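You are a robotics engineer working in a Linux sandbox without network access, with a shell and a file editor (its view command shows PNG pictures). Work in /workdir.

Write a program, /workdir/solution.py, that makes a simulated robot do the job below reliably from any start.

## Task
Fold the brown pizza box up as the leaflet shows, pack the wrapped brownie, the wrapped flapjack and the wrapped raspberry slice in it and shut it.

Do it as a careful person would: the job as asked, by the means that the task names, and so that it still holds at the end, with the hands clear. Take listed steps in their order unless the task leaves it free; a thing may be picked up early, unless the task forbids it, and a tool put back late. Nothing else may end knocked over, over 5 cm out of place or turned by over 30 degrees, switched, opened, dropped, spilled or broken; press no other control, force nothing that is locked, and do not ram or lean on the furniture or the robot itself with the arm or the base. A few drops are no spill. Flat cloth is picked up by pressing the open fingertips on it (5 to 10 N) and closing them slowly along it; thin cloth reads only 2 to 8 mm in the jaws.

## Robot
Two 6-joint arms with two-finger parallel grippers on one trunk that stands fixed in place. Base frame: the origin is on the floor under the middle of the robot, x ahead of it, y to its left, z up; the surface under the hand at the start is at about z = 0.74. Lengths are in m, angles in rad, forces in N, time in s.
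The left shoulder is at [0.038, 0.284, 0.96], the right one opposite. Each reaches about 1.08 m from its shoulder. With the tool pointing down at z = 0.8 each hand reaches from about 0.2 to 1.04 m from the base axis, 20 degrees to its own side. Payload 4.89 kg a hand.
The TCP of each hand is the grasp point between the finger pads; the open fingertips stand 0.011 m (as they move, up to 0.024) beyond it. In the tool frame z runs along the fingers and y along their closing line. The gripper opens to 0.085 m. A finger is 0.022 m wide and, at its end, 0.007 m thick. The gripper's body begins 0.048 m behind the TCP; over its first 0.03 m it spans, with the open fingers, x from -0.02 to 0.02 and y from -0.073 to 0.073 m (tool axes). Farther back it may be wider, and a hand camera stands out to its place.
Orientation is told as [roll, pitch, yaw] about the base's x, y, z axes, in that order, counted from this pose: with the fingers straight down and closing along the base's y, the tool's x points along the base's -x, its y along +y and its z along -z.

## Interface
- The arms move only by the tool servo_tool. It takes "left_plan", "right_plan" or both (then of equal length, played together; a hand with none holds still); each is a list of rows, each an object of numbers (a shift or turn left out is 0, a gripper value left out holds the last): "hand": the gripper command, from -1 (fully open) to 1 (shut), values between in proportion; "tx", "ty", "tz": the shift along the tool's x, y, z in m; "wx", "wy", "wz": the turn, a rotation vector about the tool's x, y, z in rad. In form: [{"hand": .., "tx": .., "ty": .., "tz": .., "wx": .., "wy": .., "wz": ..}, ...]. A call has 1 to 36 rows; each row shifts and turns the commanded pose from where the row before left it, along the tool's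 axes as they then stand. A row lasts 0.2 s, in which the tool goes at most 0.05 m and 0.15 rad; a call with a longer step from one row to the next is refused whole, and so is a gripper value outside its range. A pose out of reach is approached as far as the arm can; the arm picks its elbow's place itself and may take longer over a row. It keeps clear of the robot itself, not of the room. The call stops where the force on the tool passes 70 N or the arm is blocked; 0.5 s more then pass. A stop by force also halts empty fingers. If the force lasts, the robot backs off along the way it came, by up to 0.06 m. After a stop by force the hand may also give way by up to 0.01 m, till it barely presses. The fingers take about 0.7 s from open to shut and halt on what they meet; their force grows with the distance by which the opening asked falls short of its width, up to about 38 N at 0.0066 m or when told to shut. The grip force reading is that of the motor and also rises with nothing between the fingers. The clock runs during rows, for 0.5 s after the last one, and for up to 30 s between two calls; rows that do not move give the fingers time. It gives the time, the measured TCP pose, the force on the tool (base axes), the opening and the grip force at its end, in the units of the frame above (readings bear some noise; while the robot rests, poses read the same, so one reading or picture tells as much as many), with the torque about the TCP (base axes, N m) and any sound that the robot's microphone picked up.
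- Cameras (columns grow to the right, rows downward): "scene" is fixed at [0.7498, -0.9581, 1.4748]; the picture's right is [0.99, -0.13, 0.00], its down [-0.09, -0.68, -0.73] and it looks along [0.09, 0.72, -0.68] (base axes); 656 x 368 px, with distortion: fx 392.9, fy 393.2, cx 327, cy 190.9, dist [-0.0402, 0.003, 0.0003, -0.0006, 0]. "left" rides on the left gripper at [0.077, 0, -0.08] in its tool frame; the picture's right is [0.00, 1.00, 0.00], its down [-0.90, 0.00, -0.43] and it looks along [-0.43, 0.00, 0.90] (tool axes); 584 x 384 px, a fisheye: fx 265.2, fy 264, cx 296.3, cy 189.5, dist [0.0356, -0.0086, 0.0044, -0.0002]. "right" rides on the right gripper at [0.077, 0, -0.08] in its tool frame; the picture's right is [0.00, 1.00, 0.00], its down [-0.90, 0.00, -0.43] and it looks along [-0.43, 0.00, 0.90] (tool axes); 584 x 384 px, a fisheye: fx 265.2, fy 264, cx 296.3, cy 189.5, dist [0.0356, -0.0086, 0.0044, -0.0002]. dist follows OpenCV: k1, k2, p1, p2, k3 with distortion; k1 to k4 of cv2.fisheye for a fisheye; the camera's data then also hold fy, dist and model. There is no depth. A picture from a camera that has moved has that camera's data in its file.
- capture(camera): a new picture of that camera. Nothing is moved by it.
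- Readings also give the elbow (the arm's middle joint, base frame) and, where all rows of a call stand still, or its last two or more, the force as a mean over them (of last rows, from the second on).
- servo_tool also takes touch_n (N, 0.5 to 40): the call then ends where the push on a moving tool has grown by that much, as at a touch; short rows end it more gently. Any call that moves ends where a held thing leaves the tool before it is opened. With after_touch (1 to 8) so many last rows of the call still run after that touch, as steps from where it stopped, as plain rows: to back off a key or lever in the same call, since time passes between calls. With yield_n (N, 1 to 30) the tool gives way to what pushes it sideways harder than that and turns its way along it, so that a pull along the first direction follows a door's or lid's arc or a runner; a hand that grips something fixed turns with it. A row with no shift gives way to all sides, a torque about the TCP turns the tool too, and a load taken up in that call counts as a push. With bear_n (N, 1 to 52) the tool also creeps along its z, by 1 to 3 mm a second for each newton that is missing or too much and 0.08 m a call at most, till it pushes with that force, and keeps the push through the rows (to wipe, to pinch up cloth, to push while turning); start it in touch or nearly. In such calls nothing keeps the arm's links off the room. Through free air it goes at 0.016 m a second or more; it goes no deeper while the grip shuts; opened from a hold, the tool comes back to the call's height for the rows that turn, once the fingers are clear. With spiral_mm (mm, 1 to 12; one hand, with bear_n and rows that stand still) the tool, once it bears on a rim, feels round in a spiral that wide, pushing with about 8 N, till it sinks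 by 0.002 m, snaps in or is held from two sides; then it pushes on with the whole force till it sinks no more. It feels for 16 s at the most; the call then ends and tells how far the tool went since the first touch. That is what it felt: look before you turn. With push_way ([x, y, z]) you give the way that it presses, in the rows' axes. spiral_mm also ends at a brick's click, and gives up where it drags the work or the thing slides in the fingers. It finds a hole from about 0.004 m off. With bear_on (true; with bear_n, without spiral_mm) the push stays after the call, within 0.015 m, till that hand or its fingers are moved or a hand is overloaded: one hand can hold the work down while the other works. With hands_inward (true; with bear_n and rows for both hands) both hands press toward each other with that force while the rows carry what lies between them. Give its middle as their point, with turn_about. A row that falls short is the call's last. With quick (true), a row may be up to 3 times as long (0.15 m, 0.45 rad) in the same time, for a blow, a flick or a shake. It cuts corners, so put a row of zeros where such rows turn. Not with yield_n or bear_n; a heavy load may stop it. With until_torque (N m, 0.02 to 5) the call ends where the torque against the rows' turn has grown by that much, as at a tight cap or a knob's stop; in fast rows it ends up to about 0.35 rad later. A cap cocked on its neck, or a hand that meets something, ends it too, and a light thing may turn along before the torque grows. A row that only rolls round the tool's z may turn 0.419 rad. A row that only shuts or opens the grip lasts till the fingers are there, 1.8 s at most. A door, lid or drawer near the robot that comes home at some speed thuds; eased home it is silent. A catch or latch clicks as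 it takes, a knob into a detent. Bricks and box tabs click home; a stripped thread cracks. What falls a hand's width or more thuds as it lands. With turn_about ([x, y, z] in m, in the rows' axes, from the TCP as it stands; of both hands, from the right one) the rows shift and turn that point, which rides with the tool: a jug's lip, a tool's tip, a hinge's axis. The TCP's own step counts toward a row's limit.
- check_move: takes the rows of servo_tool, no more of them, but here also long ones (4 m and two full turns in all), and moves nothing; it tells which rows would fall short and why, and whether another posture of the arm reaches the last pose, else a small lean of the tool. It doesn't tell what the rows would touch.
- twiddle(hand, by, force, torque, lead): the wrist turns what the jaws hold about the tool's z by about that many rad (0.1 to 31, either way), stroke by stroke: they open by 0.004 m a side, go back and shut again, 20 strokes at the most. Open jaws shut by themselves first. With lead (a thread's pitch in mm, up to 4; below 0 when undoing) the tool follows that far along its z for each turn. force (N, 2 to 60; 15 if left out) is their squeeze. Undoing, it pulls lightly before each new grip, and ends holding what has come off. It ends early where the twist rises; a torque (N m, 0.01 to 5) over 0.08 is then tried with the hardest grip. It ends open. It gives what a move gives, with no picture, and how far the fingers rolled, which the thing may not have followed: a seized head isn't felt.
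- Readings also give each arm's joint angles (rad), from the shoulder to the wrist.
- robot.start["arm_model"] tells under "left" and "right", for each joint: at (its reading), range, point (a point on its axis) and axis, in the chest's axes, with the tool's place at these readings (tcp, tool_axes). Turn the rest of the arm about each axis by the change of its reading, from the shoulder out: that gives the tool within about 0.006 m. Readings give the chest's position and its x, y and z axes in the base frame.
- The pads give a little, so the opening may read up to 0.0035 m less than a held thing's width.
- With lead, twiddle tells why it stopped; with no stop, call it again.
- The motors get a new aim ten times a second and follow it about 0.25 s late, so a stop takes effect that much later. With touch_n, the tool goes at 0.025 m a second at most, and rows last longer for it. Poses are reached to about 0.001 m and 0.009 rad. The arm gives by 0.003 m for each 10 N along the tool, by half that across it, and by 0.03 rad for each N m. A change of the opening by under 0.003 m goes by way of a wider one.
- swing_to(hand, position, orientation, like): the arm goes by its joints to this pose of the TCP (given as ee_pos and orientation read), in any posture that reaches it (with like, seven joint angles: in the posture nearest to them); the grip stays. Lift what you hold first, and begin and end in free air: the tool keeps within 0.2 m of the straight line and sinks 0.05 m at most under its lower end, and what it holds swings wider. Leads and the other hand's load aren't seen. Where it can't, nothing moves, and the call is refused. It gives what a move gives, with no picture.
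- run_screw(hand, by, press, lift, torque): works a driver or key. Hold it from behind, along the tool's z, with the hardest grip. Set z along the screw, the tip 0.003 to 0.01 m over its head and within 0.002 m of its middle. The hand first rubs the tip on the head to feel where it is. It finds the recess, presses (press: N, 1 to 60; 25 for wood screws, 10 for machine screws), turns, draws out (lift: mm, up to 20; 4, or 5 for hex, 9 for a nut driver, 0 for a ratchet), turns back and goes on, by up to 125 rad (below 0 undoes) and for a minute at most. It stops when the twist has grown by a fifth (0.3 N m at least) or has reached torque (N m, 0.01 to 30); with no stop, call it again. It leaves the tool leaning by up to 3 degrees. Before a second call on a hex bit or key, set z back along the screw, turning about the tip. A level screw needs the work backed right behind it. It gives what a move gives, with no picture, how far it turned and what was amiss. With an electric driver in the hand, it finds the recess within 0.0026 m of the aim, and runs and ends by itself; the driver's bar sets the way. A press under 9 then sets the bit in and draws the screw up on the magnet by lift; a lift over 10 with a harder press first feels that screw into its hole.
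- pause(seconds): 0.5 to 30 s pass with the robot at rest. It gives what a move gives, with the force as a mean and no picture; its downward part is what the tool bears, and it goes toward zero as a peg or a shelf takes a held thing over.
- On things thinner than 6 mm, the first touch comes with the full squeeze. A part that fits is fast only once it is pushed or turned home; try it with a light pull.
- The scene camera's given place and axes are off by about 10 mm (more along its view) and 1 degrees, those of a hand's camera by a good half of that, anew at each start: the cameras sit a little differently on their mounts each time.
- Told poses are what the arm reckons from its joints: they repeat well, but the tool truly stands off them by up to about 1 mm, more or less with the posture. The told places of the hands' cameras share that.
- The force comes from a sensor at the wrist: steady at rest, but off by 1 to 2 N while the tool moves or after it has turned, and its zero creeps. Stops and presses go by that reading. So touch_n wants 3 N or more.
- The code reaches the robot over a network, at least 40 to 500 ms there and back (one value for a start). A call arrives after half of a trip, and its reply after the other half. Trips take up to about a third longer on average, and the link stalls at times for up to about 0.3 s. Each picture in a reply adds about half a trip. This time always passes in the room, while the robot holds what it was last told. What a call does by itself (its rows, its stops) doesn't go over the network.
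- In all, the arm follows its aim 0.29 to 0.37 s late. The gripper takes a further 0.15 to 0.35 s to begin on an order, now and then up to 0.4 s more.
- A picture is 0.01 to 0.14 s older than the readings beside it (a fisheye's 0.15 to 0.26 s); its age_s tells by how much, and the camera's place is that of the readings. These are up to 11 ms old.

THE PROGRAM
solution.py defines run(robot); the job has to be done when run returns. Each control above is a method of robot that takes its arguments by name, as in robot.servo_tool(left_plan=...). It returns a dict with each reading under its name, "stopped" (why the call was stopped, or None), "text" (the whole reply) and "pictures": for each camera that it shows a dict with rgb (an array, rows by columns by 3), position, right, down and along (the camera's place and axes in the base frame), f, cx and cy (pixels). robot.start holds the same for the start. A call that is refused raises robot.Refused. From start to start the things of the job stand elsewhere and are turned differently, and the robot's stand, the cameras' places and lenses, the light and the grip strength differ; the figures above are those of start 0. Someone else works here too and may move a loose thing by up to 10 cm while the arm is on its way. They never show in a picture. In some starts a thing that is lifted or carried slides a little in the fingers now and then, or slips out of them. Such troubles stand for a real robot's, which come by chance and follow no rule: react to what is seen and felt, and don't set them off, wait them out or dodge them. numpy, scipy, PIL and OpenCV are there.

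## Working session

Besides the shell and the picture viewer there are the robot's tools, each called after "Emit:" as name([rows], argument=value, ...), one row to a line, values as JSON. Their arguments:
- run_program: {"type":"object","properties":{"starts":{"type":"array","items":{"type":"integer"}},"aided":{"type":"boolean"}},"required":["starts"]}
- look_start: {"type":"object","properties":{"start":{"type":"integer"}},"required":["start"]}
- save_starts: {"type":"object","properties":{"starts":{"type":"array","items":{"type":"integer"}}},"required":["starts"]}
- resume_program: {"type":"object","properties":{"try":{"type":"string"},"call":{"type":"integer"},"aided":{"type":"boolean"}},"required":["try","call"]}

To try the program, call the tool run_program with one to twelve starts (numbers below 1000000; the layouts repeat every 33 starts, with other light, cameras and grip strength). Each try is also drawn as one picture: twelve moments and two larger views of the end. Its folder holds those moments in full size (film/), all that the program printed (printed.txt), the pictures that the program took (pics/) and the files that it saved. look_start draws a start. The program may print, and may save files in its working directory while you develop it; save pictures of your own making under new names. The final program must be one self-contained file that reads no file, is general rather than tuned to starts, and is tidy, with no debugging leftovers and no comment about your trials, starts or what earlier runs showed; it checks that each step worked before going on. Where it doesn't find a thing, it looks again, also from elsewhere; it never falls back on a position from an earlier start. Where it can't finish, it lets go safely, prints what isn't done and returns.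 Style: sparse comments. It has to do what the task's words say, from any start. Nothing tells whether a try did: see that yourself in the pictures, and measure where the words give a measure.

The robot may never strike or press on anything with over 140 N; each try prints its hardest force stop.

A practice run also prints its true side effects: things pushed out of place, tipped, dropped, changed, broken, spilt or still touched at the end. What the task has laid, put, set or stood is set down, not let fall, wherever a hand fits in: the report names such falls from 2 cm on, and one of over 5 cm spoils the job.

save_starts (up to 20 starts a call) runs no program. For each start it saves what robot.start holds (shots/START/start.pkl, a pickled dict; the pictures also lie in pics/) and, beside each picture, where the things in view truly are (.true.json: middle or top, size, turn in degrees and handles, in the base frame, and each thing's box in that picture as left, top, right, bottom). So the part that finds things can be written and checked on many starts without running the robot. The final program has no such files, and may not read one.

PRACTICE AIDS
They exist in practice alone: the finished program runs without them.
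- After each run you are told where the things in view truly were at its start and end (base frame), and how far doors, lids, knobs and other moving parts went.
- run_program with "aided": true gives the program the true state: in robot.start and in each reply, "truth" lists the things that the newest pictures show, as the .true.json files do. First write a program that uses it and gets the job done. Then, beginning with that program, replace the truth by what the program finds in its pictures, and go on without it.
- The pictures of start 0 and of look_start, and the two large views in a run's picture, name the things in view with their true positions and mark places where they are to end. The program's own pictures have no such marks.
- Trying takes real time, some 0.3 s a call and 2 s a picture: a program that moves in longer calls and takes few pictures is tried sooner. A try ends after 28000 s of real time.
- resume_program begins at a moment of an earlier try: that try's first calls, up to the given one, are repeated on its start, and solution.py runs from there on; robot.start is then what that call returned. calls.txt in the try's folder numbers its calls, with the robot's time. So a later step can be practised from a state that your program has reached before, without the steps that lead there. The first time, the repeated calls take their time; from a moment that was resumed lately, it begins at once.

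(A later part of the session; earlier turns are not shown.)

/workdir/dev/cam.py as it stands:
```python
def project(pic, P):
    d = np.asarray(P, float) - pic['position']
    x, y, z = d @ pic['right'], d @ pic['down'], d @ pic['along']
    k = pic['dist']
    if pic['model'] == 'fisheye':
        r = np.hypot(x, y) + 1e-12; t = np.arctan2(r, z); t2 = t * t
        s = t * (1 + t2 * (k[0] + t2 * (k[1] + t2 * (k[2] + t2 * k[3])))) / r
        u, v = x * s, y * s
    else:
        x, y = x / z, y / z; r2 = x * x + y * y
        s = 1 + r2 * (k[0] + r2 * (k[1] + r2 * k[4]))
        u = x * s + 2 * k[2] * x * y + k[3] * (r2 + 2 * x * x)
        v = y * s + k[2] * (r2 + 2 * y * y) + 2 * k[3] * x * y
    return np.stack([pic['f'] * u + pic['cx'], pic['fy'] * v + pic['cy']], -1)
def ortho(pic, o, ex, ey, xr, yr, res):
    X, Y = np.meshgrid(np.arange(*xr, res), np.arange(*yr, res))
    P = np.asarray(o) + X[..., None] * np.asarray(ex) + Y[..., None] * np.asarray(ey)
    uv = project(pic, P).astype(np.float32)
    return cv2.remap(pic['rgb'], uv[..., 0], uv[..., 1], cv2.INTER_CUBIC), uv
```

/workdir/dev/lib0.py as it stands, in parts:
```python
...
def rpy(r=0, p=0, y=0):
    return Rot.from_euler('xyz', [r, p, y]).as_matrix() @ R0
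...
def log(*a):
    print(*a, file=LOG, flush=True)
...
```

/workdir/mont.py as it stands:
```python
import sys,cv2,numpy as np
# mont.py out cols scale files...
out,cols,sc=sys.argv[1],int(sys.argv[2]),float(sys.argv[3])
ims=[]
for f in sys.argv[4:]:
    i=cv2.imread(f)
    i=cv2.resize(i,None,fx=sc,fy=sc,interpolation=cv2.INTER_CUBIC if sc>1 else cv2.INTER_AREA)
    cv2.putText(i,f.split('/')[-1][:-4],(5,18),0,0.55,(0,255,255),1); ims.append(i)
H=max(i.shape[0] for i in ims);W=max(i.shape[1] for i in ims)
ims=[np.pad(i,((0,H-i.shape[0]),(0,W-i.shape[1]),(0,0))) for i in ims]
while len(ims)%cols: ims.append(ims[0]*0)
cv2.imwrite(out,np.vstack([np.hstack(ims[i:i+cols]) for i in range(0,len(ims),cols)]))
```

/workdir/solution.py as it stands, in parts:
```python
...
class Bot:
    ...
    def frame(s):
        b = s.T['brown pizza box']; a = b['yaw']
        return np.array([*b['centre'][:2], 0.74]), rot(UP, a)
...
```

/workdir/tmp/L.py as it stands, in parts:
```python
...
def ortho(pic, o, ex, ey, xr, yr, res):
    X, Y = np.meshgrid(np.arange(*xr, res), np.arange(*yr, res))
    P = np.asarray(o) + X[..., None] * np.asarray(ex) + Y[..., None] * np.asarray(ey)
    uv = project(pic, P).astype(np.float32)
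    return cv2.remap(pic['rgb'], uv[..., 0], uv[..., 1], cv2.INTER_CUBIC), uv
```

Emit:
run_program(starts=[22], aided=true)

```text
start 22: the program ran to its end; ended at 185 s after 47 calls; force stops 0; side effects: bake box is still touched; bake box right side is still touched; picture: runs/015_start22/film.png
truly, at the start (base frame, m): brown pizza box middle [0.745, -0.111, 0.741], turned -179.0 degrees; wrapped brownie middle [0.742, 0.171, 0.751], turned -93.0 degrees; brown pizza box inside top [0.745, -0.113, 0.743], turned -179.0 degrees; wrapped flapjack middle [0.827, 0.169, 0.751], turned 63.0 degrees; wrapped raspberry slice middle [0.949, -0.035, 0.751], turned -70.0 degrees; brown pizza box right back ear middle [0.631, -0.236, 0.741], turned to 0.0 degrees (shut 90.0, open 0.0); brown pizza box back wall middle [0.748, -0.233, 0.741], turned to -0.0 degrees (shut 90.0, open 0.0); brown pizza box right lid wing middle [0.644, -0.356, 0.741], turned to 0.0 degrees (shut 90.0, open 0.0); brown pizza box right side middle [0.628, -0.114, 0.741], turned to 0.0 degrees (shut 90.0, open 0.0); brown pizza box inner wall middle [0.741, 0.068, 0.741], turned to 0.0 degrees (shut 90.0, open 0.0); brown pizza box lid middle [0.751, -0.35, 0.741], turned to 0.0 degrees (shut 90.0, open 0.0); brown pizza box right front ear middle [0.625, 0.009, 0.741], turned to -0.0 degrees (shut 90.0, open 0.0); brown pizza box wall top middle [0.742, 0.04, 0.741], turned to -0.0 degrees (shut 90.0, open 0.0); brown pizza box front wall middle [0.742, 0.011, 0.741], turned to -0.0 degrees (shut 90.0, open 0.0); brown pizza box left back ear middle [0.865, -0.23, 0.741], turned to 0.0 degrees (shut 90.0, open 0.0); brown pizza box left lid wing middle [0.858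, -0.351, 0.741], turned to 0.0 degrees (shut 90.0, open 0.0)
truly, at the end (base frame, m): brown pizza box middle [0.752, -0.111, 0.741], turned -178.0 degrees; wrapped brownie middle [0.742, 0.171, 0.751], turned -93.0 degrees; brown pizza box inside top [0.752, -0.113, 0.743], turned -178.0 degrees; wrapped flapjack middle [0.827, 0.169, 0.751], turned 63.0 degrees; wrapped raspberry slice middle [0.949, -0.035, 0.751], turned -70.0 degrees; brown pizza box right side middle [0.664, -0.113, 0.767], turned to 98.0 degrees (shut 90.0, open 0.0); brown pizza box front wall middle [0.748, 0.011, 0.742], turned to 0.1 degrees (shut 90.0, open 0.0); brown pizza box left side middle [0.869, -0.107, 0.742], turned to 0.1 degrees (shut 90.0, open 0.0); brown pizza box left front ear middle [0.865, 0.015, 0.742], turned to 0.1 degrees (shut 90.0, open 0.0); brown pizza box wall top middle [0.747, 0.04, 0.742], turned to -0.0 degrees (shut 90.0, open 0.0); brown pizza box right back ear middle [0.651, -0.23, 0.769], turned to -35.2 degrees (shut 90.0, open 0.0); brown pizza box inner wall middle [0.746, 0.069, 0.742], turned to -0.0 degrees (shut 90.0, open 0.0); brown pizza box back wall middle [0.755, -0.233, 0.742], turned to 0.0 degrees (shut 90.0, open 0.0); brown pizza box right front ear middle [0.644, 0.003, 0.769], turned to -35.2 degrees (shut 90.0, open 0.0); brown pizza box left back ear middle [0.872, -0.229, 0.742], turned to 0.1 degrees (shut 90.0, open 0.0); brown pizza box lid middle [0.759, -0.35, 0.742], turned to -0.1 degrees (shut 90.0, open 0.0)
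truly, parts that move: brown pizza box right back ear turns from 90 (shut) to 0 (open) degrees: 0 at the start, -61.4 to 0 on the way, -35.2 at the end; brown pizza box back wall turns from 90 (shut) to 0 (open) degrees: -0 at the start, -0 to 0.1 on the way, 0 at the end; brown pizza box right lid wing turns from 90 (shut) to 0 (open) degrees: 0 at the start, 0 to 0 on the way, -0 at the end; brown pizza box right side turns from 90 (shut) to 0 (open) degrees: 0 at the start, 0 to 157 on the way, 98 at the end; brown pizza box inner wall turns from 90 (shut) to 0 (open) degrees: 0 at the start, 0 to 0 on the way, -0 at the end; brown pizza box lid turns from 90 (shut) to 0 (open) degrees: 0 at the start, -0.1 to 0 on the way, -0.1 at the end; brown pizza box right front ear turns from 90 (shut) to 0 (open) degrees: -0 at the start, -61.4 to -0 on the way, -35.2 at the end; brown pizza box wall top turns from 90 (shut) to 0 (open) degrees: -0 at the start, -0 to -0 on the way, -0 at the end
```

```bash
cd /workdir; d=$(ls -d runs/* | tail -1); tail -n +9 $d/log.txt | sed 's/, /,/g; s/ p\[.* F\[/ F[/; s/w85.* t0//'
```

```text
arc52 t=22.7 R F[-11.8,-4.0,6.1]  RS=50  
release t=24.0 R F[-0.3,-0.3,0.5]  RS=20.9  
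to 70 t=26.2 R F[-4.6,-0.5,-0.8]  RS=68.5  
   back t=28.9 R F[0.2,0.1,0.2]  RS=32.7  
to 90 t=31.4 R F[-4.3,0.5,-2.2]  RS=90.4  
   back t=34.3 R F[0.1,0.1,0.0]  RS=45  
to 90 t=36.6 R F[-4.5,0.3,-1.0]  RS=91.2  
   back t=39.2 R F[0.7,-0.1,-0.3]  RS=47.5  
to 90 t=41.4 R F[-4.2,0.2,-1.0]  RS=90.9  
   back t=44.0 R F[0.1,-0.3,0.1]  RS=49.1  
to 90 t=46.0 R F[-4.1,-0.3,-1.5]  RS=90.8  
  held 10 t=56.7 R F[-3.5,-0.4,-1.7]  RS=90.8  
   back t=59.3 R F[-0.2,-0.4,0.1]  RS=52.4  
to 90 t=61.3 R F[-3.6,-0.2,-2.3]  RS=90.9  
  held 30 t=92.0 R F[-2.8,0.1,-2.1]  RS=90.9  
   back t=94.6 R F[0.4,0.2,0.2]  RS=52.6  
to 110 t=97.0 R F[-4.5,0.1,-1.0]  RS=110.4  
   back t=99.7 R F[0.6,-0.3,0.4]  RS=57.7  
to 120 t=102.3 R F[-4.6,0.2,-0.1]  RS=119.6  
   back t=104.9 R F[0.6,-0.4,-0.2]  RS=62.6  
to 130 t=107.8 R F[-4.1,0.5,0.8]  RS=128.8  
   back t=110.4 R F[0.4,0.3,-0.2]  RS=68.1  
to 130 t=113.0 R F[-3.2,0.0,1.5]  RS=129.5  
   back t=115.6 R F[0.7,0.0,-0.3]  RS=71  
to 130 t=118.2 R F[-2.7,-0.9,1.6]  RS=129.2  
  held 10 t=128.9 R F[-2.6,-0.7,1.7]  RS=129.3  
   back t=131.6 R F[0.5,0.2,0.1]  RS=76.5  
to 140 t=134.2 R F[-5.6,-0.4,3.9]  RS=136.6 RBE=-3.4 RFE=-3.4  
   back t=136.8 R F[0.5,0.2,0.0]  RS=78.5 RBE=-1 RFE=-1  
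to 150 t=139.7 R F[-9.6,-2.7,8.0]  RS=142.3 RBE=-14.1 RFE=-14.1  
   back t=142.3 R F[0.6,0.1,-0.2]  RS=81.2 RBE=-4.8 RFE=-4.8  
to 160 t=145.3 R F[-14.3,-3.3,15.2]  RS=147.4 RBE=-27.5 RFE=-27.5  
   back t=148.0 R F[0.5,-0.1,-0.4]  RS=86.6 RBE=-16.7 RFE=-16.7  
to 170 t=151.2 R F[-11.4,-2.0,13.3]  RS=157 RBE=-61.4 RFE=-61.4  
   back t=153.8 R F[-0.3,0.0,-0.2]  RS=98.2 RBE=-35.2 RFE=-35.3  
wait t=184.5 R F[-0.2,0.2,-0.4]  RS=98 RBE=-35.2 RFE=-35.2  
```

```bash
cd /workdir
cd tmp; cat ../dev/lib0.py ../dev/cam.py > L.py; python3 - <<'E'
from L import *
out=[]
for s in (11,27,26,1):
    d=pickle.load(open(f'../shots/{s}/start.pkl','rb')); p=d['pictures']['scene']
    h='left' if s!=1 else 'right'
    t=np.array(d[h+'_ee_pos']); R=rpy(*d[h+'_orientation'])
    print(s,R.T@(p['position']-t))
    ax=R[:,0] if s in(11,27,1) else R[:,1]
    im,_=ortho(p,t,ax,-R[:,2],(-0.11,0.13),(-0.04,0.2),0.0005)
    im=cv2.convertScaleAbs(im[::-1,:,::-1].copy(),alpha=2.2)
    for k in np.arange(-0.1,0.13,0.02): u=int((k+0.11)/0.0005); cv2.line(im,(u,0),(u,480),(0,200,0) if abs(k)>1e-6 else (0,0,255),1)
    for k in np.arange(-0.04,0.2,0.02): v=479-int((k+0.04)/0.0005); cv2.line(im,(0,v),(480,v),(0,200,0) if abs(k)>1e-6 else (0,0,255),1)
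    out.append(im)
cv2.imwrite('m.png',np.hstack(out[:3]))
E
```

```text
11 [-0.0082  0.3621 -0.3494]
27 [-0.1003  0.3767 -0.3594]
26 [ 0.3889  0.2005 -0.2835]
1 [ 0.4561  0.5204 -0.5771]
```

View /workdir/tmp/m.png

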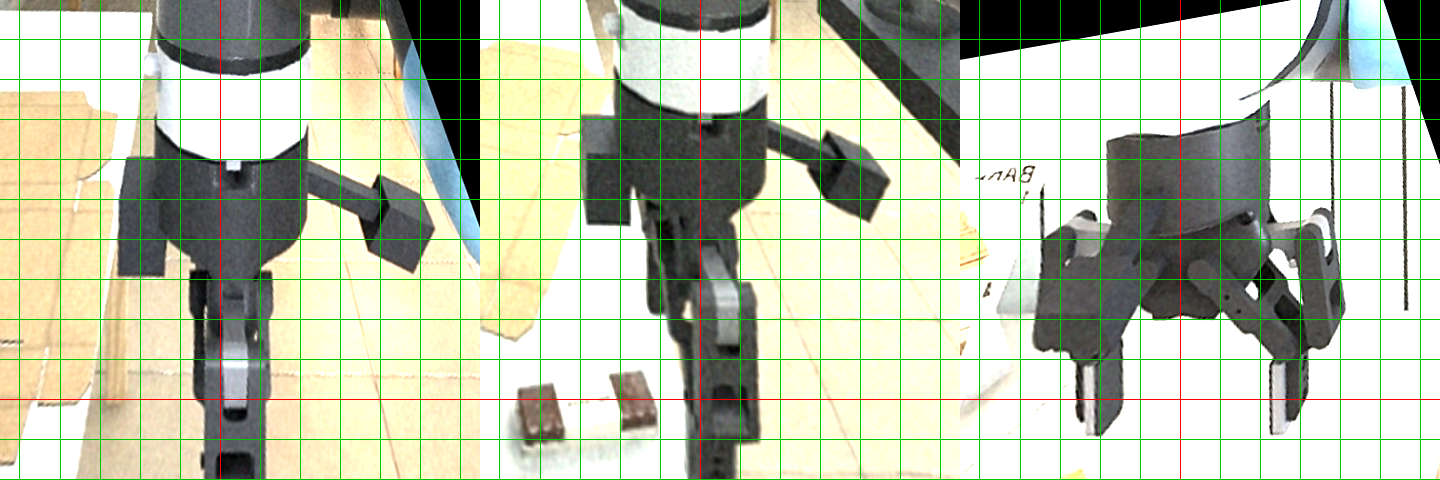

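```bash
cd /workdir/tmp; python3 - <<'E'
from L import *
out=[]
res=0.005
for s in range(33):
    d=pickle.load(open(f'../shots/{s}/start.pkl','rb')); p=d['pictures']['scene']
    im,_=ortho(p,[1.3,0.7,0.74],[0,-1,0],[-1,0,0],(0,1.5),(0,0.85),res)
    im=cv2.convertScaleAbs(im[...,::-1].copy(),alpha=1.3)
    for x in (0.6,1.05): v=int((1.3-x)/res); cv2.line(im,(0,v),(300,v),(0,0,255),1)
    for y in (0.4,0): u=int((0.7-y)/res); cv2.line(im,(u,0),(u,170),(0,0,255),1)
    cv2.putText(im,str(s),(3,15),0,0.5,(0,255,255),1); out.append(im)
out+= [out[0]*0]*3
cv2.imwrite('m.png',np.vstack([np.hstack(out[i:i+6]) for i in range(0,36,6)]))
E
```

```text
(no output)
```

View /workdir/tmp/m.png

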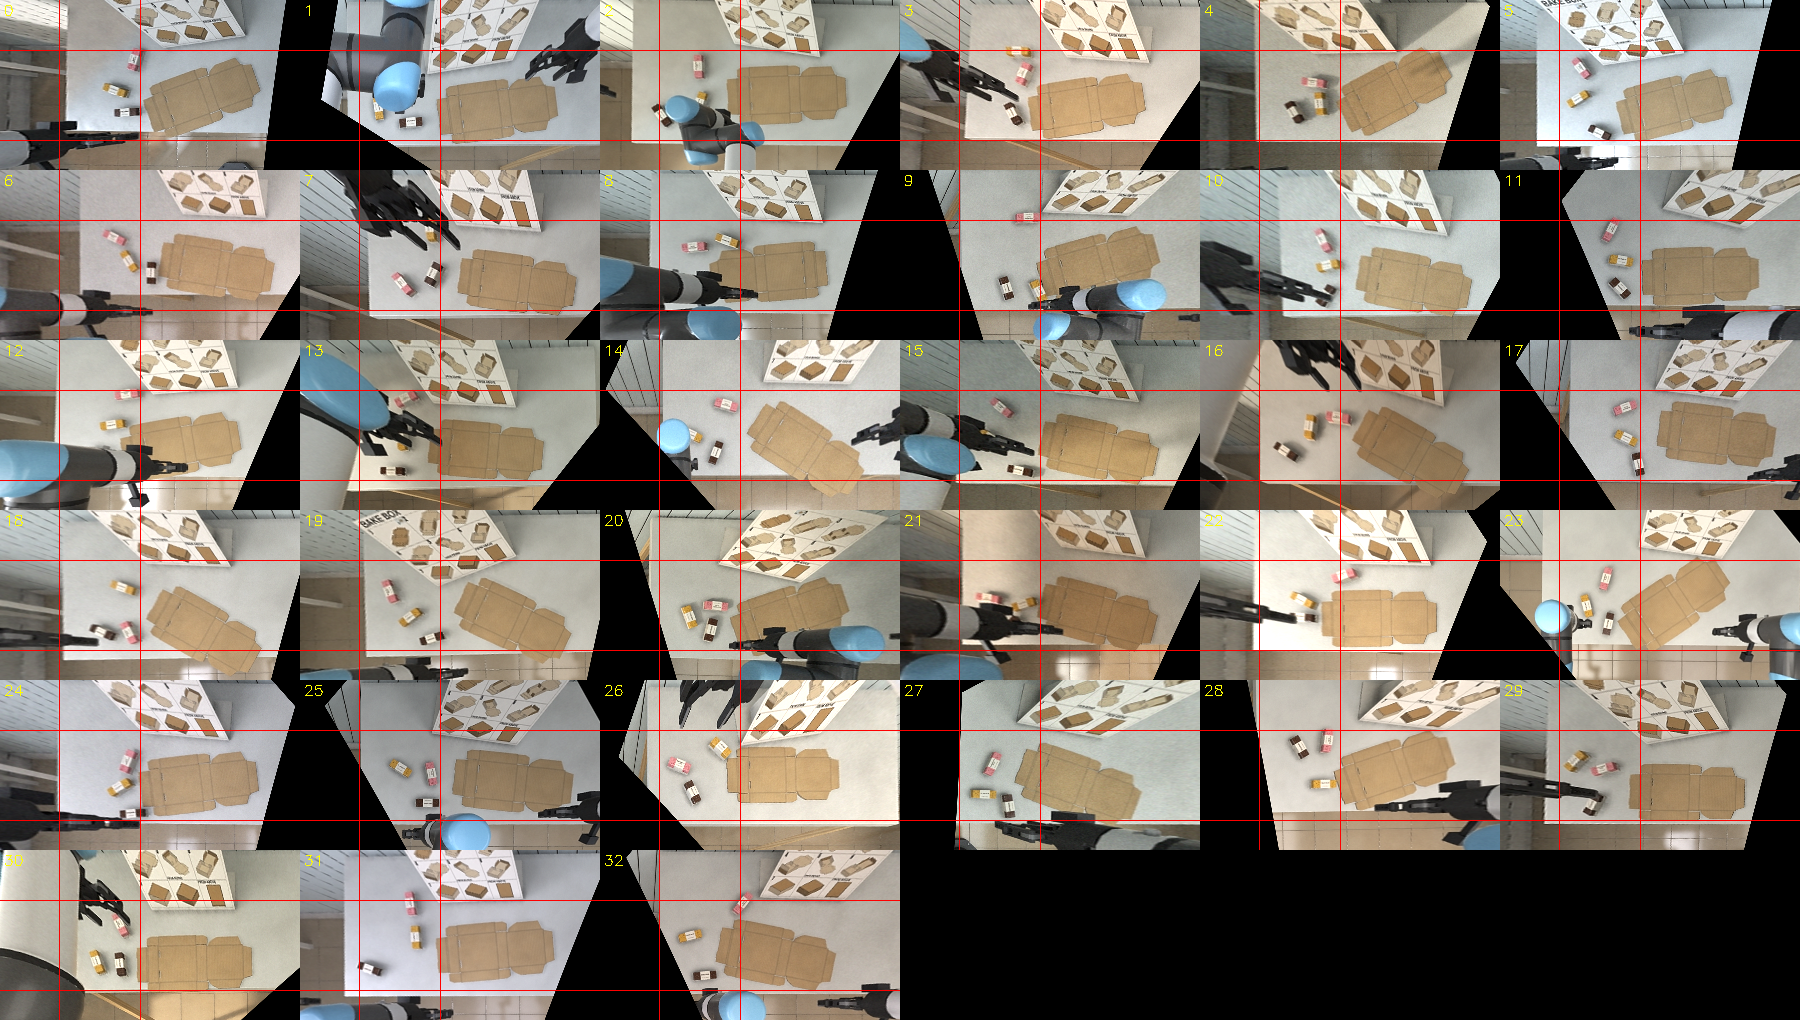

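```bash
cd /workdir
cat > dev/core.py <<'E'
import numpy as np
import cv2
from scipy.optimize import least_squares
from scipy.spatial.transform import Rotation

MM = 1e-3
UP = np.array([0.0, 0.0, 1.0])
HANDS = ("left", "right")
DOWN = np.diag([-1.0, 1.0, -1.0])
SHIFT, TURN = ("tx", "ty", "tz"), ("wx", "wy", "wz")
OPEN = 85.2


class Trouble(Exception):
    """A step that could not be done."""


def spin(vector):
    return Rotation.from_rotvec(vector).as_matrix()


def unit(degrees):
    a = np.radians(degrees)
    return np.array([np.cos(a), np.sin(a)])


def wrap(degrees, period=360.0):
    return (degrees + period / 2) % period - period / 2


def attitude(camera, lean=(0.0, 0.0)):
    """Tool axes: fingers down, the camera toward that bearing, the top leaning so many degrees to x and y."""
    tilt = spin(np.radians([-lean[1], lean[0], 0.0]))
    return tilt @ spin(UP * np.radians(camera - 180.0)) @ DOWN


def bearings(axes):
    """The inverse of attitude."""
    top = -axes[:, 2]
    level = np.hypot(top[0], top[1])
    lean = np.degrees(np.arctan2(level, top[2])) * top[:2] / max(level, 1e-9)
    side = spin(np.radians([lean[1], -lean[0], 0.0])) @ axes[:, 0]
    return np.degrees(np.arctan2(side[1], side[0])) % 360.0, lean


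def finger_reach(gap):
    """How far the fingertips stand beyond the TCP at an opening, in mm."""
    return float(np.interp(gap, [0, 8, 21, 32, 43, 54, 64, 75, OPEN],
                           [24.1, 24.6, 24.3, 23.6, 22.4, 20.5, 18.2, 15.0, 11.1]))


def grip_command(gap):
    return float(np.interp(gap, [0, 7.7, 21.3, 43.2, 64.4, OPEN], [1, 0.8, 0.5, 0, -0.5, -1]))


class Frame:
    """A place and heading on the table; its points are in mm."""

    def __init__(self, x, y, heading, z):
        self.origin, self.heading = np.array([x, y, z], float), float(heading)
        self.axes = spin(UP * np.radians(heading))

    def world(self, point):
        return self.origin + MM * np.asarray(point, float) @ self.axes.T

    def local(self, point):
        return (np.asarray(point) - self.origin) @ self.axes / MM

    def shifted(self, dx, dy, dz=0.0):
        x, y, z = self.world([dx, dy, dz])
        return Frame(x, y, self.heading, z)

    def pose(self, point, camera, lean=(0.0, 0.0), gap=0.0, pad=(0.0, 0.0)):
        """The hand with its fingertips' middle at the point, or with the tip of the pad that lies toward `pad`."""
        axes = self.axes @ attitude(camera, lean)
        side = np.sign(np.round((self.axes @ [*pad, 0.0]) @ axes[:, 1], 6))
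        return self.world(point) - MM * axes @ [0.0, side * gap / 2, finger_reach(gap)], axes, gap


class Arms:
    """Turns poses into servo rows and keeps track of the commanded poses."""

    def __init__(self, robot):
        self.robot, self.reply = robot, robot.start
        self.aim = {hand: self.pose(hand) for hand in HANDS}
        self.gap = {hand: OPEN for hand in HANDS}
        self.bearing = set()

    def pose(self, hand):
        turn = Rotation.from_euler("xyz", self.reply[hand + "_orientation"]).as_matrix()
        return np.array(self.reply[hand + "_ee_pos"]), turn @ DOWN

    def force(self, hand):
        return np.array(self.reply[hand + "_ft_force"])

    def width(self, hand):
        return self.reply[hand + "_grip_width"] / MM

    def rows(self, hand, way, step, turn):
        place, axes = self.aim[hand]
        rows = []
        for goal, goal_axes, gap in way:
            twist = Rotation.from_matrix(axes.T @ goal_axes).as_rotvec()
            count = int(np.ceil(max(np.linalg.norm(goal - place) / step, np.linalg.norm(twist) / turn, 1e-6)))
            for _ in range(count):
                row = dict(zip(SHIFT + TURN, map(float, [*(axes.T @ (goal - place) / count), *(twist / count)])))
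                if gap is not None and gap != self.gap[hand]:
                    row["hand"], self.gap[hand] = grip_command(gap), gap
                rows.append(row)
                axes = axes @ spin(twist / count)
            place = goal
        return rows

    def send(self, hand, rows, **options):
        self.reply = self.robot.servo_tool(**{hand + "_plan": rows}, **options)
        self.bearing.discard(hand)
        place, axes = self.aim[hand]
        for row in rows:
            place = place + axes @ [row.get(key, 0.0) for key in SHIFT]
            axes = axes @ spin([row.get(key, 0.0) for key in TURN])
        self.aim[hand] = self.pose(hand) if self.reply["stopped"] else (place, axes)
        return not self.reply["stopped"]

    def follow(self, hand, way, step=0.045, turn=0.14, **options):
        """Go through the poses; False if a call was stopped."""
        rows = self.rows(hand, way, step, turn)
        return all(self.send(hand, rows[i:i + 36], **options) for i in range(0, len(rows), 36))

    def shift(self, hand, by, gap=None, **options):
        place, axes = self.aim[hand]
        return self.follow(hand, [(place + np.asarray(by), axes, gap)], **options)

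    def settle(self, hand):
        """In free air: take the pose as read for the commanded one."""
        self.send(hand, [{}, {}])
        self.aim[hand] = self.pose(hand)

    def grip(self, hand, gap):
        self.gap[hand] = gap
        self.send(hand, [{"hand": grip_command(gap)}, {}, {}])

    def wait(self, seconds):
        self.reply = self.robot.pause(seconds=seconds)

    def bear(self, hand, newtons):
        """Press down and keep pressing while the other hand works; gives the push that was reached."""
        way = (self.aim[hand][1].T @ -UP).tolist()
        self.send(hand, [{}] * 6, bear_n=newtons, bear_on=True, push_way=way)
        self.aim[hand] = self.pose(hand)
        self.bearing.add(hand)
        return self.force(hand)[2]

    def rise(self, hand, height):
        """Straight up till the TCP is at least that high."""
        bore = hand in self.bearing
        climb = height - self.aim[hand][0][2]
        if climb > 0.002:
            self.shift(hand, UP * climb)
        if bore:
            self.settle(hand)

    def travel(self, hand, pose, height):
        """Up to that height, across without winding up the wrist, and down to the pose."""
        goal, goal_axes, gap = pose
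        if hand in self.bearing:
            self.rise(hand, height)
        for _ in range(3):
            place, axes = self.aim[hand]
            start = np.array([*place[:2], max(place[2], height)])
            end = np.array([*goal[:2], max(goal[2], height)])
            (camera, lean), (goal_camera, goal_lean) = bearings(axes), bearings(goal_axes)
            swing = np.hypot(goal_camera - camera, np.linalg.norm(goal_lean - lean))
            count = int(np.ceil(max(np.linalg.norm(end - start) / 0.044, swing / 7.5, 1)))
            way = [(start, axes, None)]
            for u in np.linspace(0, 1, count + 1)[1:]:
                way.append((start + u * (end - start),
                            attitude(camera + u * (goal_camera - camera), lean + u * (goal_lean - lean)), gap))
            arrived = self.follow(hand, way + [pose])
            if arrived and np.linalg.norm(self.pose(hand)[0] - goal) < 0.002:
                return
            if not arrived and np.linalg.norm(self.force(hand)) > 15:
                break
            self.settle(hand)
            if np.linalg.norm(self.pose(hand)[0] - goal) < 0.01 and self.follow(hand, [pose]):
                if np.linalg.norm(self.pose(hand)[0] - goal) < 0.003:
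                    return
        raise Trouble(f"the {hand} hand did not get to {np.round(goal, 3)}")
E
cat > dev/aid.py <<'E'

import pickle, time
np.set_printoptions(precision=1, suppress=True, linewidth=200)
LOG = open('log.txt', 'w')
def log(*a):
    print(*a, file=LOG, flush=True)
SH = {'right side':'RS','left side':'LS','right back ear':'RBE','left back ear':'LBE','right front ear':'RFE','left front ear':'LFE','back wall':'BW','front wall':'FW','wall top':'WT','inner wall':'IW','lid':'LID','lid flap':'FLAP','right lid wing':'RW','left lid wing':'LW'}
class Spy:
    """Wraps the robot: logs every call, keeps the truth."""
    def __init__(s, robot):
        s.r = robot; s.start = robot.start; s.Refused = robot.Refused; s.T = {}; s.n = 0; s.said = {}; s.frame = None; s.tag = ''; s.npic = 0
        s.take(robot.start)
    def take(s, r):
        o = []
        for t in r.get('truth', []):
            s.T[t['name']] = t
            if t['name'] == 'brown pizza box': k, v = 'box', '(%d,%d,%d)%d/t%d' % (*[round(c * 1000) for c in t['centre']], t['yaw'], t['tilt'])
            elif 'now' in t: k, v = SH[t['name'][16:]], '%d' % round(t['now'])
            elif 'wrapped' in t['name']: k, v = t['name'][8:12], '(%d,%d,%d)%d/t%d' % (*[round(c * 1000) for c in t['centre']], t['yaw'], t['tilt'])
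            else: continue
            if s.said.get(k, '0') != v: o.append(k + '=' + v)
            s.said[k] = v
        return ' '.join(o)
    def __getattr__(s, name):
        def call(**k):
            r = getattr(s.r, name)(**k); s.n += 1
            o = ['#%d %.0fs' % (s.n, r.get('t', 0)), s.tag]; s.tag = ''
            if name == 'capture':
                p = r['pictures'][k['camera']]; nm = 'p%03d_%s' % (s.n, k['camera'][0])
                cv2.imwrite(nm + '.png', p['rgb'][..., ::-1]); pickle.dump((p, r.get('truth'), {a: r.get(a) for a in r if a not in ('pictures', 'truth', 'text')}), open(nm + '.pkl', 'wb')); o.append(nm)
            for h in HANDS:
                if h + '_plan' in k:
                    p = np.array(r[h + '_ee_pos']); R = Rotation.from_euler('xyz', r[h + '_orientation']).as_matrix() @ DOWN
                    w = r[h + '_grip_width'] / MM; p = p + R[:, 2] * finger_reach(w) * MM; F = np.array(r[h + '_ft_force'])
                    if s.frame is not None: p = s.frame.local(p); F = F @ s.frame.axes
                    else: p = p / MM
                    o.append('%s(%.1f,%.1f,%.1f) F(%.0f,%.0f,%.0f) w%.0f' % (h[0].upper(), *p, *F, w))
            o.append(s.take(r))
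            extra = [l for l in r['text'].split('\n') if not l.startswith(('t:', 'left_', 'right_', 'chest', 'left joints', 'right joints')) and l.strip()]
            if name != 'capture': o += [l[:110] for l in extra]
            log(*[a for a in o if a])
            return r
        return call
    def angle(s, key):
        return s.T['brown pizza box ' + {v: k for k, v in SH.items()}[key]]['now']
    def box(s):
        b = s.T['brown pizza box']; a = b['yaw'] + 180
        for n, ref in (('front wall', 0), ('back wall', 0)):
            pass
        s.frame = Frame(*b['centre'][:2], wrap(a), 0.74)
        return s.frame
E
cat > dev/fold.py <<'E'


# The blank in mm, from the middle of its floor: y runs to the front wall, z up from the table.
CARD = 3.0
SIDE_X, END_Y, EAR_Y, WALL = 91.5, 96.5, 93.2, 51.1
TOP, INNER = 6.6, 47.8
LID_BACK, LID_FRONT, WING_X, WING, FLAP = 147.6, 330.6, 87.0, 41.0, 42.5
OUTWARD = {"left": 1, "right": -1}


class Folder:
    def __init__(self, robot):
        self.robot, self.arms = robot, Arms(robot)
        self.table = 0.74
        self.box = None

    def locate(self):
        self.box = self.robot.box()

    def air(self, mm=130):
        return self.table + mm * MM

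    def park(self, hand):
        side = OUTWARD[hand]
        self.arms.travel(hand, (np.array([0.62, 0.36 * side, self.air(230)]), attitude(180), None), self.air(170))

    def hold(self, hand, x, y, lean=20, gap=OPEN, newtons=45, z=CARD):
        """Press the card down with both fingertips, leaning away from the other hand."""
        side = OUTWARD[hand]
        low = z + 11 * np.sin(np.radians(lean))
        pose = lambda up: self.box.pose((x, y, low + up), 180 - 90 * side, (0, side * lean), gap)
        self.arms.travel(hand, pose(12), self.air())
        self.arms.follow(hand, [pose(1)])
        return self.arms.bear(hand, newtons)

    def pry(self, hand, hinge, out, length, camera, push=14.0, top=52.0):
        """Raise a flat panel by the friction of one pad on its edge. Gives the hinge's place as felt."""
        arms, out = self.arms, np.array(out, float)

        def pad(along, z):
            return self.box.pose((*(hinge + along * out), z), camera, 4 * out, OPEN, out)

        def felt():
            return (self.box.local(arms.pose(hand)[0]) - self.box.local(pad(0, 0)[0])) @ [[out[0], 0], [out[1], 0], [0, 1]]

        def pushed():
            return (arms.force(hand) - zero) @ self.box.axes[:, :2] @ out

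        arms.travel(hand, pad(length + 7, 10), self.air())
        arms.follow(hand, [pad(length + 7, 3)])
        zero = arms.force(hand)
        at = length - 5.0
        arms.follow(hand, [pad(length + 5, -0.3), pad(at, -0.3)], step=0.006)
        for _ in range(5):
            if pushed() > push - 2.5:
                break
            at -= np.clip((push - pushed()) / 2.0, 1.0, 5.0)
            arms.follow(hand, [pad(at, -0.3)])
        else:
            return None
        edge, level = felt()
        middle, radius = edge - length, length - (edge - at)
        arc = [radius * unit(a) for a in np.linspace(0, top, 14)[1:]]
        arms.follow(hand, [pad(middle + u, level + v) for u, v in arc])
        arms.follow(hand, [pad(middle + length + 8, level + arc[-1][1]), pad(middle + length + 8, 8)])
        return hinge + (middle + 1.0) * out

    def bend(self, hand, hinge, out, length, camera, start, top, seconds):
        """Push a raised panel over to that angle with one pad, keep it there and let it come back."""
        out = np.array(out, float)

        def pad(angle):
            along, normal = unit(angle), unit(angle - 90)
            if angle <= 86:
                u, v = length * along + 1.5 * normal - [1.5, 10]
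            else:
                u, v = (length - 10) * along + 1.5 * normal - [1.0, 0]
            return self.box.pose((*(hinge + u * out), max(v + 1.5, 1.5)), camera, 4 * out, OPEN, out)

        self.arms.follow(hand, [pad(a) for a in np.linspace(start, top, int((top - start) / 6) + 1)])
        self.arms.wait(seconds)
        self.arms.follow(hand, [pad(a) for a in np.linspace(top, top - 75, 9)])
        self.arms.rise(hand, self.air())

    def raise_side(self, sx):
        self.robot.tag = 'SIDE %d' % sx
        self.hold("left", -sx * (40 if sx < 0 else 10), 50)
        self.locate()
        hinge = self.pry("right", np.array([sx * SIDE_X, -25.0]), (sx, 0), WALL, 270)
        self.bend("right", hinge, (sx, 0), WALL, 270, 12, 149, 8)

    def turn_ear(self, hand, sx, sy, top=150):
        self.robot.tag = 'EAR %d %d' % (sx, sy)
        camera = 180 - 90 * OUTWARD[hand]

        def stylus(angle, off=0.0):
            along, normal = unit(90 + angle), unit(angle)
            x, y = [SIDE_X + 2, EAR_Y] + 36 * along + (1.5 + off + [8, 11] @ np.abs(normal)) * normal
            return self.box.pose((sx * x, sy * y, 24), camera)

        self.arms.travel(hand, stylus(0, 26), self.air())
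        self.arms.follow(hand, [stylus(a) for a in np.linspace(0, top, 19)])
        self.arms.wait(2)
        self.arms.follow(hand, [stylus(a) for a in np.linspace(top, 70, 9)])
        self.arms.rise(hand, self.air())
E
cat > dev/t1.py <<'E'

def run(robot):
    robot = Spy(robot); f = Folder(robot); A = f.arms
    table = Frame(0, 0, 0, 0.74)
    for name, to in (('brownie', (720, 290)), ('flapjack', (800, 290))):
        t = robot.T['wrapped ' + name]; cam = 180 + wrap(t['yaw'], 180); c = np.array(t['centre'][:2]) / MM
        A.travel('left', table.pose((*c, 35), cam, gap=62), f.air())
        A.follow('left', [table.pose((*c, 7), cam, gap=62)])
        A.grip('left', 33)
        A.travel('left', (table.pose((*to, 12), 90, gap=62)[0], attitude(90), None), f.air(55))
        A.shift('left', -UP * 0.005); A.grip('left', 62); A.rise('left', f.air())
    f.park('left'); f.locate()
    A.travel('right', f.box.pose((0, -60, 12), 180, gap=OPEN), f.air())
    A.follow('right', [f.box.pose((0, -60, 3), 180, gap=OPEN), f.box.pose((0, -60, -2), 180, gap=OPEN)])
    goal = Frame(0.75, -0.05, 0, 0.74)
    A.follow('right', [goal.pose((0, -60, -2), 180, gap=OPEN)], step=0.01)
    f.park('right'); robot.capture(camera='scene'); f.locate()
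    f.raise_side(-1); f.park('right'); f.raise_side(1)
    f.park('right'); robot.capture(camera='scene')
    f.hold('left', 0, 45, gap=50, newtons=20); f.locate()
    f.turn_ear('right', -1, -1); f.turn_ear('right', 1, -1)
    f.park('left')
    f.hold('right', 0, -45, gap=50, newtons=20); f.locate()
    f.turn_ear('left', -1, 1); f.turn_ear('left', 1, 1)
    f.park('left'); f.park('right'); robot.capture(camera='scene')
E
cat > build.sh <<'E'
#!/bin/bash
cd /workdir/dev; cat "$@" > ../solution.py; python3 -m py_compile ../solution.py
E
cat > last.sh <<'E'
#!/bin/bash
cd /workdir; ls -d runs/* | sort -t/ -k2 -n | tail -1
E
chmod +x build.sh last.sh; ./build.sh core.py aid.py fold.py t1.py
```

```text
(no output)
```

Emit:
run_program(starts=[22], aided=true)

```text
start 22: the program ran to its end; ended at 226 s after 86 calls; force stops 0; side effects: none; picture: runs/016_start22/film.png
truly, at the start (base frame, m): brown pizza box middle [0.745, -0.111, 0.741], turned -179.0 degrees; wrapped brownie middle [0.742, 0.171, 0.751], turned -93.0 degrees; brown pizza box inside top [0.745, -0.113, 0.743], turned -179.0 degrees; wrapped flapjack middle [0.827, 0.169, 0.751], turned 63.0 degrees; wrapped raspberry slice middle [0.949, -0.035, 0.751], turned -70.0 degrees; brown pizza box right back ear middle [0.631, -0.236, 0.741], turned to 0.0 degrees (shut 90.0, open 0.0); brown pizza box back wall middle [0.748, -0.233, 0.741], turned to -0.0 degrees (shut 90.0, open 0.0); brown pizza box right lid wing middle [0.644, -0.356, 0.741], turned to 0.0 degrees (shut 90.0, open 0.0); brown pizza box right side middle [0.628, -0.114, 0.741], turned to 0.0 degrees (shut 90.0, open 0.0); brown pizza box inner wall middle [0.741, 0.068, 0.741], turned to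 0.0 degrees (shut 90.0, open 0.0); brown pizza box lid middle [0.751, -0.35, 0.741], turned to 0.0 degrees (shut 90.0, open 0.0); brown pizza box right front ear middle [0.625, 0.009, 0.741], turned to -0.0 degrees (shut 90.0, open 0.0); brown pizza box wall top middle [0.742, 0.04, 0.741], turned to -0.0 degrees (shut 90.0, open 0.0); brown pizza box front wall middle [0.742, 0.011, 0.741], turned to -0.0 degrees (shut 90.0, open 0.0); brown pizza box left back ear middle [0.865, -0.23, 0.741], turned to 0.0 degrees (shut 90.0, open 0.0); brown pizza box left lid wing middle [0.858, -0.351, 0.741], turned to 0.0 degrees (shut 90.0, open 0.0)
truly, at the end (base frame, m): brown pizza box middle [0.809, -0.079, 0.741], turned -179.0 degrees; wrapped brownie middle [0.72, 0.289, 0.751], turned 90.0 degrees; brown pizza box inside top [0.809, -0.081, 0.743], turned -179.0 degrees; wrapped flapjack middle [0.8, 0.29, 0.751], turned -90.0 degrees; wrapped raspberry slice middle [0.949, -0.035, 0.751], turned -70.0 degrees; brown pizza box right lid wing middle [0.707, -0.325, 0.742], turned to 0.1 degrees (shut 90.0, open 0.0); brown pizza box right back ear middle [0.715, -0.203, 0.767], turned to 10.5 degrees (shut 90.0, open 0.0); brown pizza box lid middle [0.814, -0.319, 0.742], turned to -0.2 degrees (shut 90.0, open 0.0); brown pizza box lid flap middle [0.817, -0.431, 0.742], turned to 0.0 degrees (shut 90.0, open 0.0); brown pizza box back wall middle [0.812, -0.202, 0.742], turned to 0.2 degrees (shut 90.0, open 0.0); brown pizza box right side middle [0.707, -0.082, 0.765], turned to 67.0 degrees (shut 90.0, open 0.0); brown pizza box left lid wing middle [0.921, -0.32, 0.742], turned to 0.2 degrees (shut 90.0, open 0.0); brown pizza box left back ear middle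 [0.907, -0.199, 0.767], turned to -0.9 degrees (shut 90.0, open 0.0); brown pizza box inner wall middle [0.804, 0.1, 0.742], turned to -0.0 degrees (shut 90.0, open 0.0); brown pizza box right front ear middle [0.73, 0.022, 0.776], turned to 69.0 degrees (shut 90.0, open 0.0); brown pizza box wall top middle [0.805, 0.072, 0.742], turned to 0.2 degrees (shut 90.0, open 0.0)
truly, parts that move: brown pizza box right back ear turns from 90 (shut) to 0 (open) degrees: 0 at the start, -13.2 to 24 on the way, 10.5 at the end; brown pizza box back wall turns from 90 (shut) to 0 (open) degrees: -0 at the start, -5.7 to 0.3 on the way, 0.2 at the end; brown pizza box right lid wing turns from 90 (shut) to 0 (open) degrees: 0 at the start, 0 to 0.1 on the way, 0.1 at the end; brown pizza box right side turns from 90 (shut) to 0 (open) degrees: 0 at the start, 0 to 141 on the way, 67 at the end; brown pizza box inner wall turns from 90 (shut) to 0 (open) degrees: 0 at the start, 0 to 0 on the way, -0 at the end; brown pizza box lid turns from 90 (shut) to 0 (open) degrees: 0 at the start, -0.3 to 4.5 on the way, -0.2 at the end; brown pizza box right front ear turns from 90 (shut) to 0 (open) degrees: -0 at the start, -13.2 to 122.4 on the way, 69 at the end; brown pizza box wall top turns from 90 (shut) to 0 (open) degrees: -0 at the start, -0 to 0.2 on the way, 0.2 at the end
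```

```bash
cd /workdir; cat $(./last.sh)/log.txt
```

```text
#1 4s L(741.8,170.8,775.0) F(-0,3,1) w61
#2 5s L(742.0,170.6,747.6) F(-0,3,0) w61
#3 8s L(741.9,170.8,743.5) F(-0,3,0) w40
#4 14s L(719.7,290.0,748.1) F(1,-3,-1) w40 brow=(720,289,756)90/t0
#5 15s L(720.0,289.8,743.5) F(0,-3,0) w40 brow=(720,289,751)90/t0
#6 16s L(720.0,289.9,747.6) F(0,-3,-1) w62
#7 18s L(719.7,290.1,852.0) F(0,-3,-1) w62
#8 23s L(826.5,169.1,775.1) F(-0,2,1) w62
#9 24s L(826.7,169.1,747.7) F(-0,2,1) w62
#10 27s L(826.6,169.1,743.7) F(-1,3,3) w40 flap=(826,169,751)63/t0
#11 32s L(799.1,290.1,748.0) F(1,-2,-1) w40 flap=(799,290,755)-90/t0
#12 34s L(800.0,290.0,743.6) F(0,-3,-0) w40 flap=(800,290,751)-90/t0
#13 35s L(800.1,290.0,746.8) F(0,-3,-0) w62
#14 37s L(799.4,290.4,851.9) F(0,-3,-1) w62
#15 40s L(619.8,360.0,952.2) F(-0,0,0) w62
#16 43s R(0.4,-59.5,12.2) F(0,0,-0) w85
#17 44s R(0.1,-59.4,2.6) F(-2,0,10) w86
#18 47s R(6.0,-0.4,2.5) F(1,-3,7) w86 box=(752,-72,741)-180/t0
#19 50s R(-129.4,-246.2,219.4) F(0,0,-0) w85 box=(751,-71,741)-180/t0
#20 0s p020_s
#21 55s SIDE -1 L(39.9,50.0,19.1) F(0,-2,1) w85
#22 56s L(39.9,50.2,7.7) F(1,-3,0) w85
#23 58s L(40.5,50.1,5.4) F(-10,0,44) w86 box=(752,-71,741)-180/t0
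#24 63s R(-106.7,-24.5,13.6) F(2,5,-2) w85
#25 64s R(-106.9,-25.1,6.7) F(2,5,-3) w85
#26 65s R(-98.7,-24.7,2.8) F(-7,5,-1) w86
#27 66s R(-97.3,-25.5,2.7) F(-11,4,-2) w86 box=(753,-72,741)-179/t0
#28 70s R(-78.4,-25.4,41.4) F(-9,3,2) w86 box=(754,-72,741)-179/t0 RS=50
#29 71s R(-105.1,-25.0,11.2) F(2,5,-2) w85 RS=21
#30 76s R(-13.2,-24.2,32.0) F(-3,6,6) w86 RS=140 RBE=-8 RFE=-8
#31 85s box=(755,-72,741)-179/t0 RS=141 RBE=-13 RFE=-13
#32 88s R(-61.1,-24.8,44.1) F(2,5,-3) w85 RS=83 RBE=-1 RFE=-1
#33 89s R(-61.2,-24.4,119.7) F(2,5,-3) w85
#34 93s R(-132.4,-289.1,219.4) F(0,0,-0) w85
#35 94s SIDE 1 L(38.4,49.5,95.8) F(1,-3,0) w85
#36 95s L(38.5,49.4,95.7) F(1,-2,1) w85
#37 97s L(-9.7,50.7,18.4) F(0,-2,1) w85
#38 98s L(-9.6,50.9,7.2) F(0,-3,1) w85
#39 100s L(-9.1,50.8,5.6) F(-9,-0,45) w86
#40 105s R(106.5,-24.8,13.4) F(3,5,-3) w85
#41 106s R(106.7,-24.9,7.1) F(3,5,-2) w85
#42 107s R(99.1,-24.4,4.9) F(15,6,-3) w86 LS=2
#43 111s R(76.7,-24.5,42.2) F(3,5,-3) w85 LS=8
#44 112s R(107.1,-24.8,11.6) F(2,5,-3) w85
#45 117s R(16.1,-24.9,33.0) F(6,4,6) w86 LS=138 LFE=-6 LBE=-6
#46 126s LS=140 LFE=-11 LBE=-11
#47 129s R(62.3,-24.5,43.8) F(2,5,-2) w85 LS=83 LBE=-1 LFE=-1
#48 130s R(63.0,-24.9,119.9) F(3,5,-3) w85
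#49 134s R(-140.5,-285.6,219.8) F(1,0,-0) w85
#50 0s p050_s
#51 136s L(-12.2,52.0,96.0) F(1,-3,1) w85
#52 137s L(-12.0,51.8,96.0) F(1,-3,1) w85
#53 139s L(0.1,44.6,19.5) F(1,-3,1) w50
#54 140s L(0.2,44.6,8.2) F(1,-3,1) w50
#55 142s L(0.7,45.4,5.7) F(-2,-0,19) w51 box=(756,-72,741)-179/t0
#56 146s EAR -1 -1 R(-128.3,-128.9,24.4) F(3,5,-3) w0
#57 152s R(-63.6,-74.9,25.4) F(-4,-12,1) w0 box=(779,-40,743)-174/t1 RBE=24 RS=106 FW=1 BW=-6 LS=82 LID=4
#58 155s
#59 157s R(-64.5,-118.8,24.3) F(3,5,-3) w0 box=(785,-43,741)-169/t0 RBE=11 RS=83 BW=0 LID=0
#60 158s R(-64.9,-118.9,105.9) F(2,5,-4) w0 box=(784,-43,741)-169/t0
#61 162s EAR 1 -1 R(129.0,-128.6,24.8) F(3,5,-3) w0
#62 166s R(62.9,-67.8,24.0) F(3,5,-3) w0
#63 169s
#64 172s R(64.3,-118.0,24.7) F(2,5,-3) w0
#65 173s R(63.8,-118.4,106.5) F(3,5,-4) w0
#66 174s L(1.6,45.5,18.7) F(2,-2,-0) w49 stopped in row 3 (left hand): the held thing left the tool; the commanded pose is now the measured one
#67 175s L(0.1,44.7,20.5) F(1,-3,1) w49
#68 180s L(-128.6,434.1,208.6) F(-0,-0,0) w49
#69 182s R(-0.4,-44.4,19.1) F(1,6,-3) w50
#70 183s R(-0.4,-44.5,13.0) F(-0,7,8) w50
#71 185s R(-0.9,-45.1,11.8) F(-2,6,19) w51
#72 189s EAR -1 1 L(-128.9,129.1,24.3) F(-0,-3,-0) w0 RS=82
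#73 194s L(-62.8,76.5,22.8) F(-1,18,1) w0 box=(809,-82,741)-179/t0 RFE=122 RS=68 FW=0
#74 196s box=(809,-83,741)-178/t0
#75 199s L(-64.9,119.3,24.1) F(-0,-3,0) w0 box=(809,-81,741)-179/t0 RFE=69 RS=66
#76 201s L(-64.6,119.3,105.6) F(-0,-3,-0) w0 RBE=10
#77 204s EAR 1 1 L(129.2,129.3,23.6) F(-0,-3,-0) w0 box=(809,-80,741)-179/t0
#78 209s L(63.9,69.6,24.0) F(-0,-3,0) w0
#79 211s
#80 214s L(65.1,119.2,23.5) F(0,-3,-0) w0
#81 215s L(64.4,119.2,105.0) F(0,-3,-0) w0 RS=65
#82 219s L(-84.4,426.8,206.2) F(-0,-1,1) w0
#83 220s R(-40.8,-69.5,26.7) F(2,6,-3) w63 box=(809,-79,741)-179/t0 RS=67 stopped in row 3 (right hand): the held thing left the tool; the commanded pose is now the measured one
#84 221s R(-41.5,-67.5,25.4) F(2,6,-2) w49
#85 225s R(-220.4,-280.0,209.9) F(0,0,-0) w49
#86 0s p086_s
```

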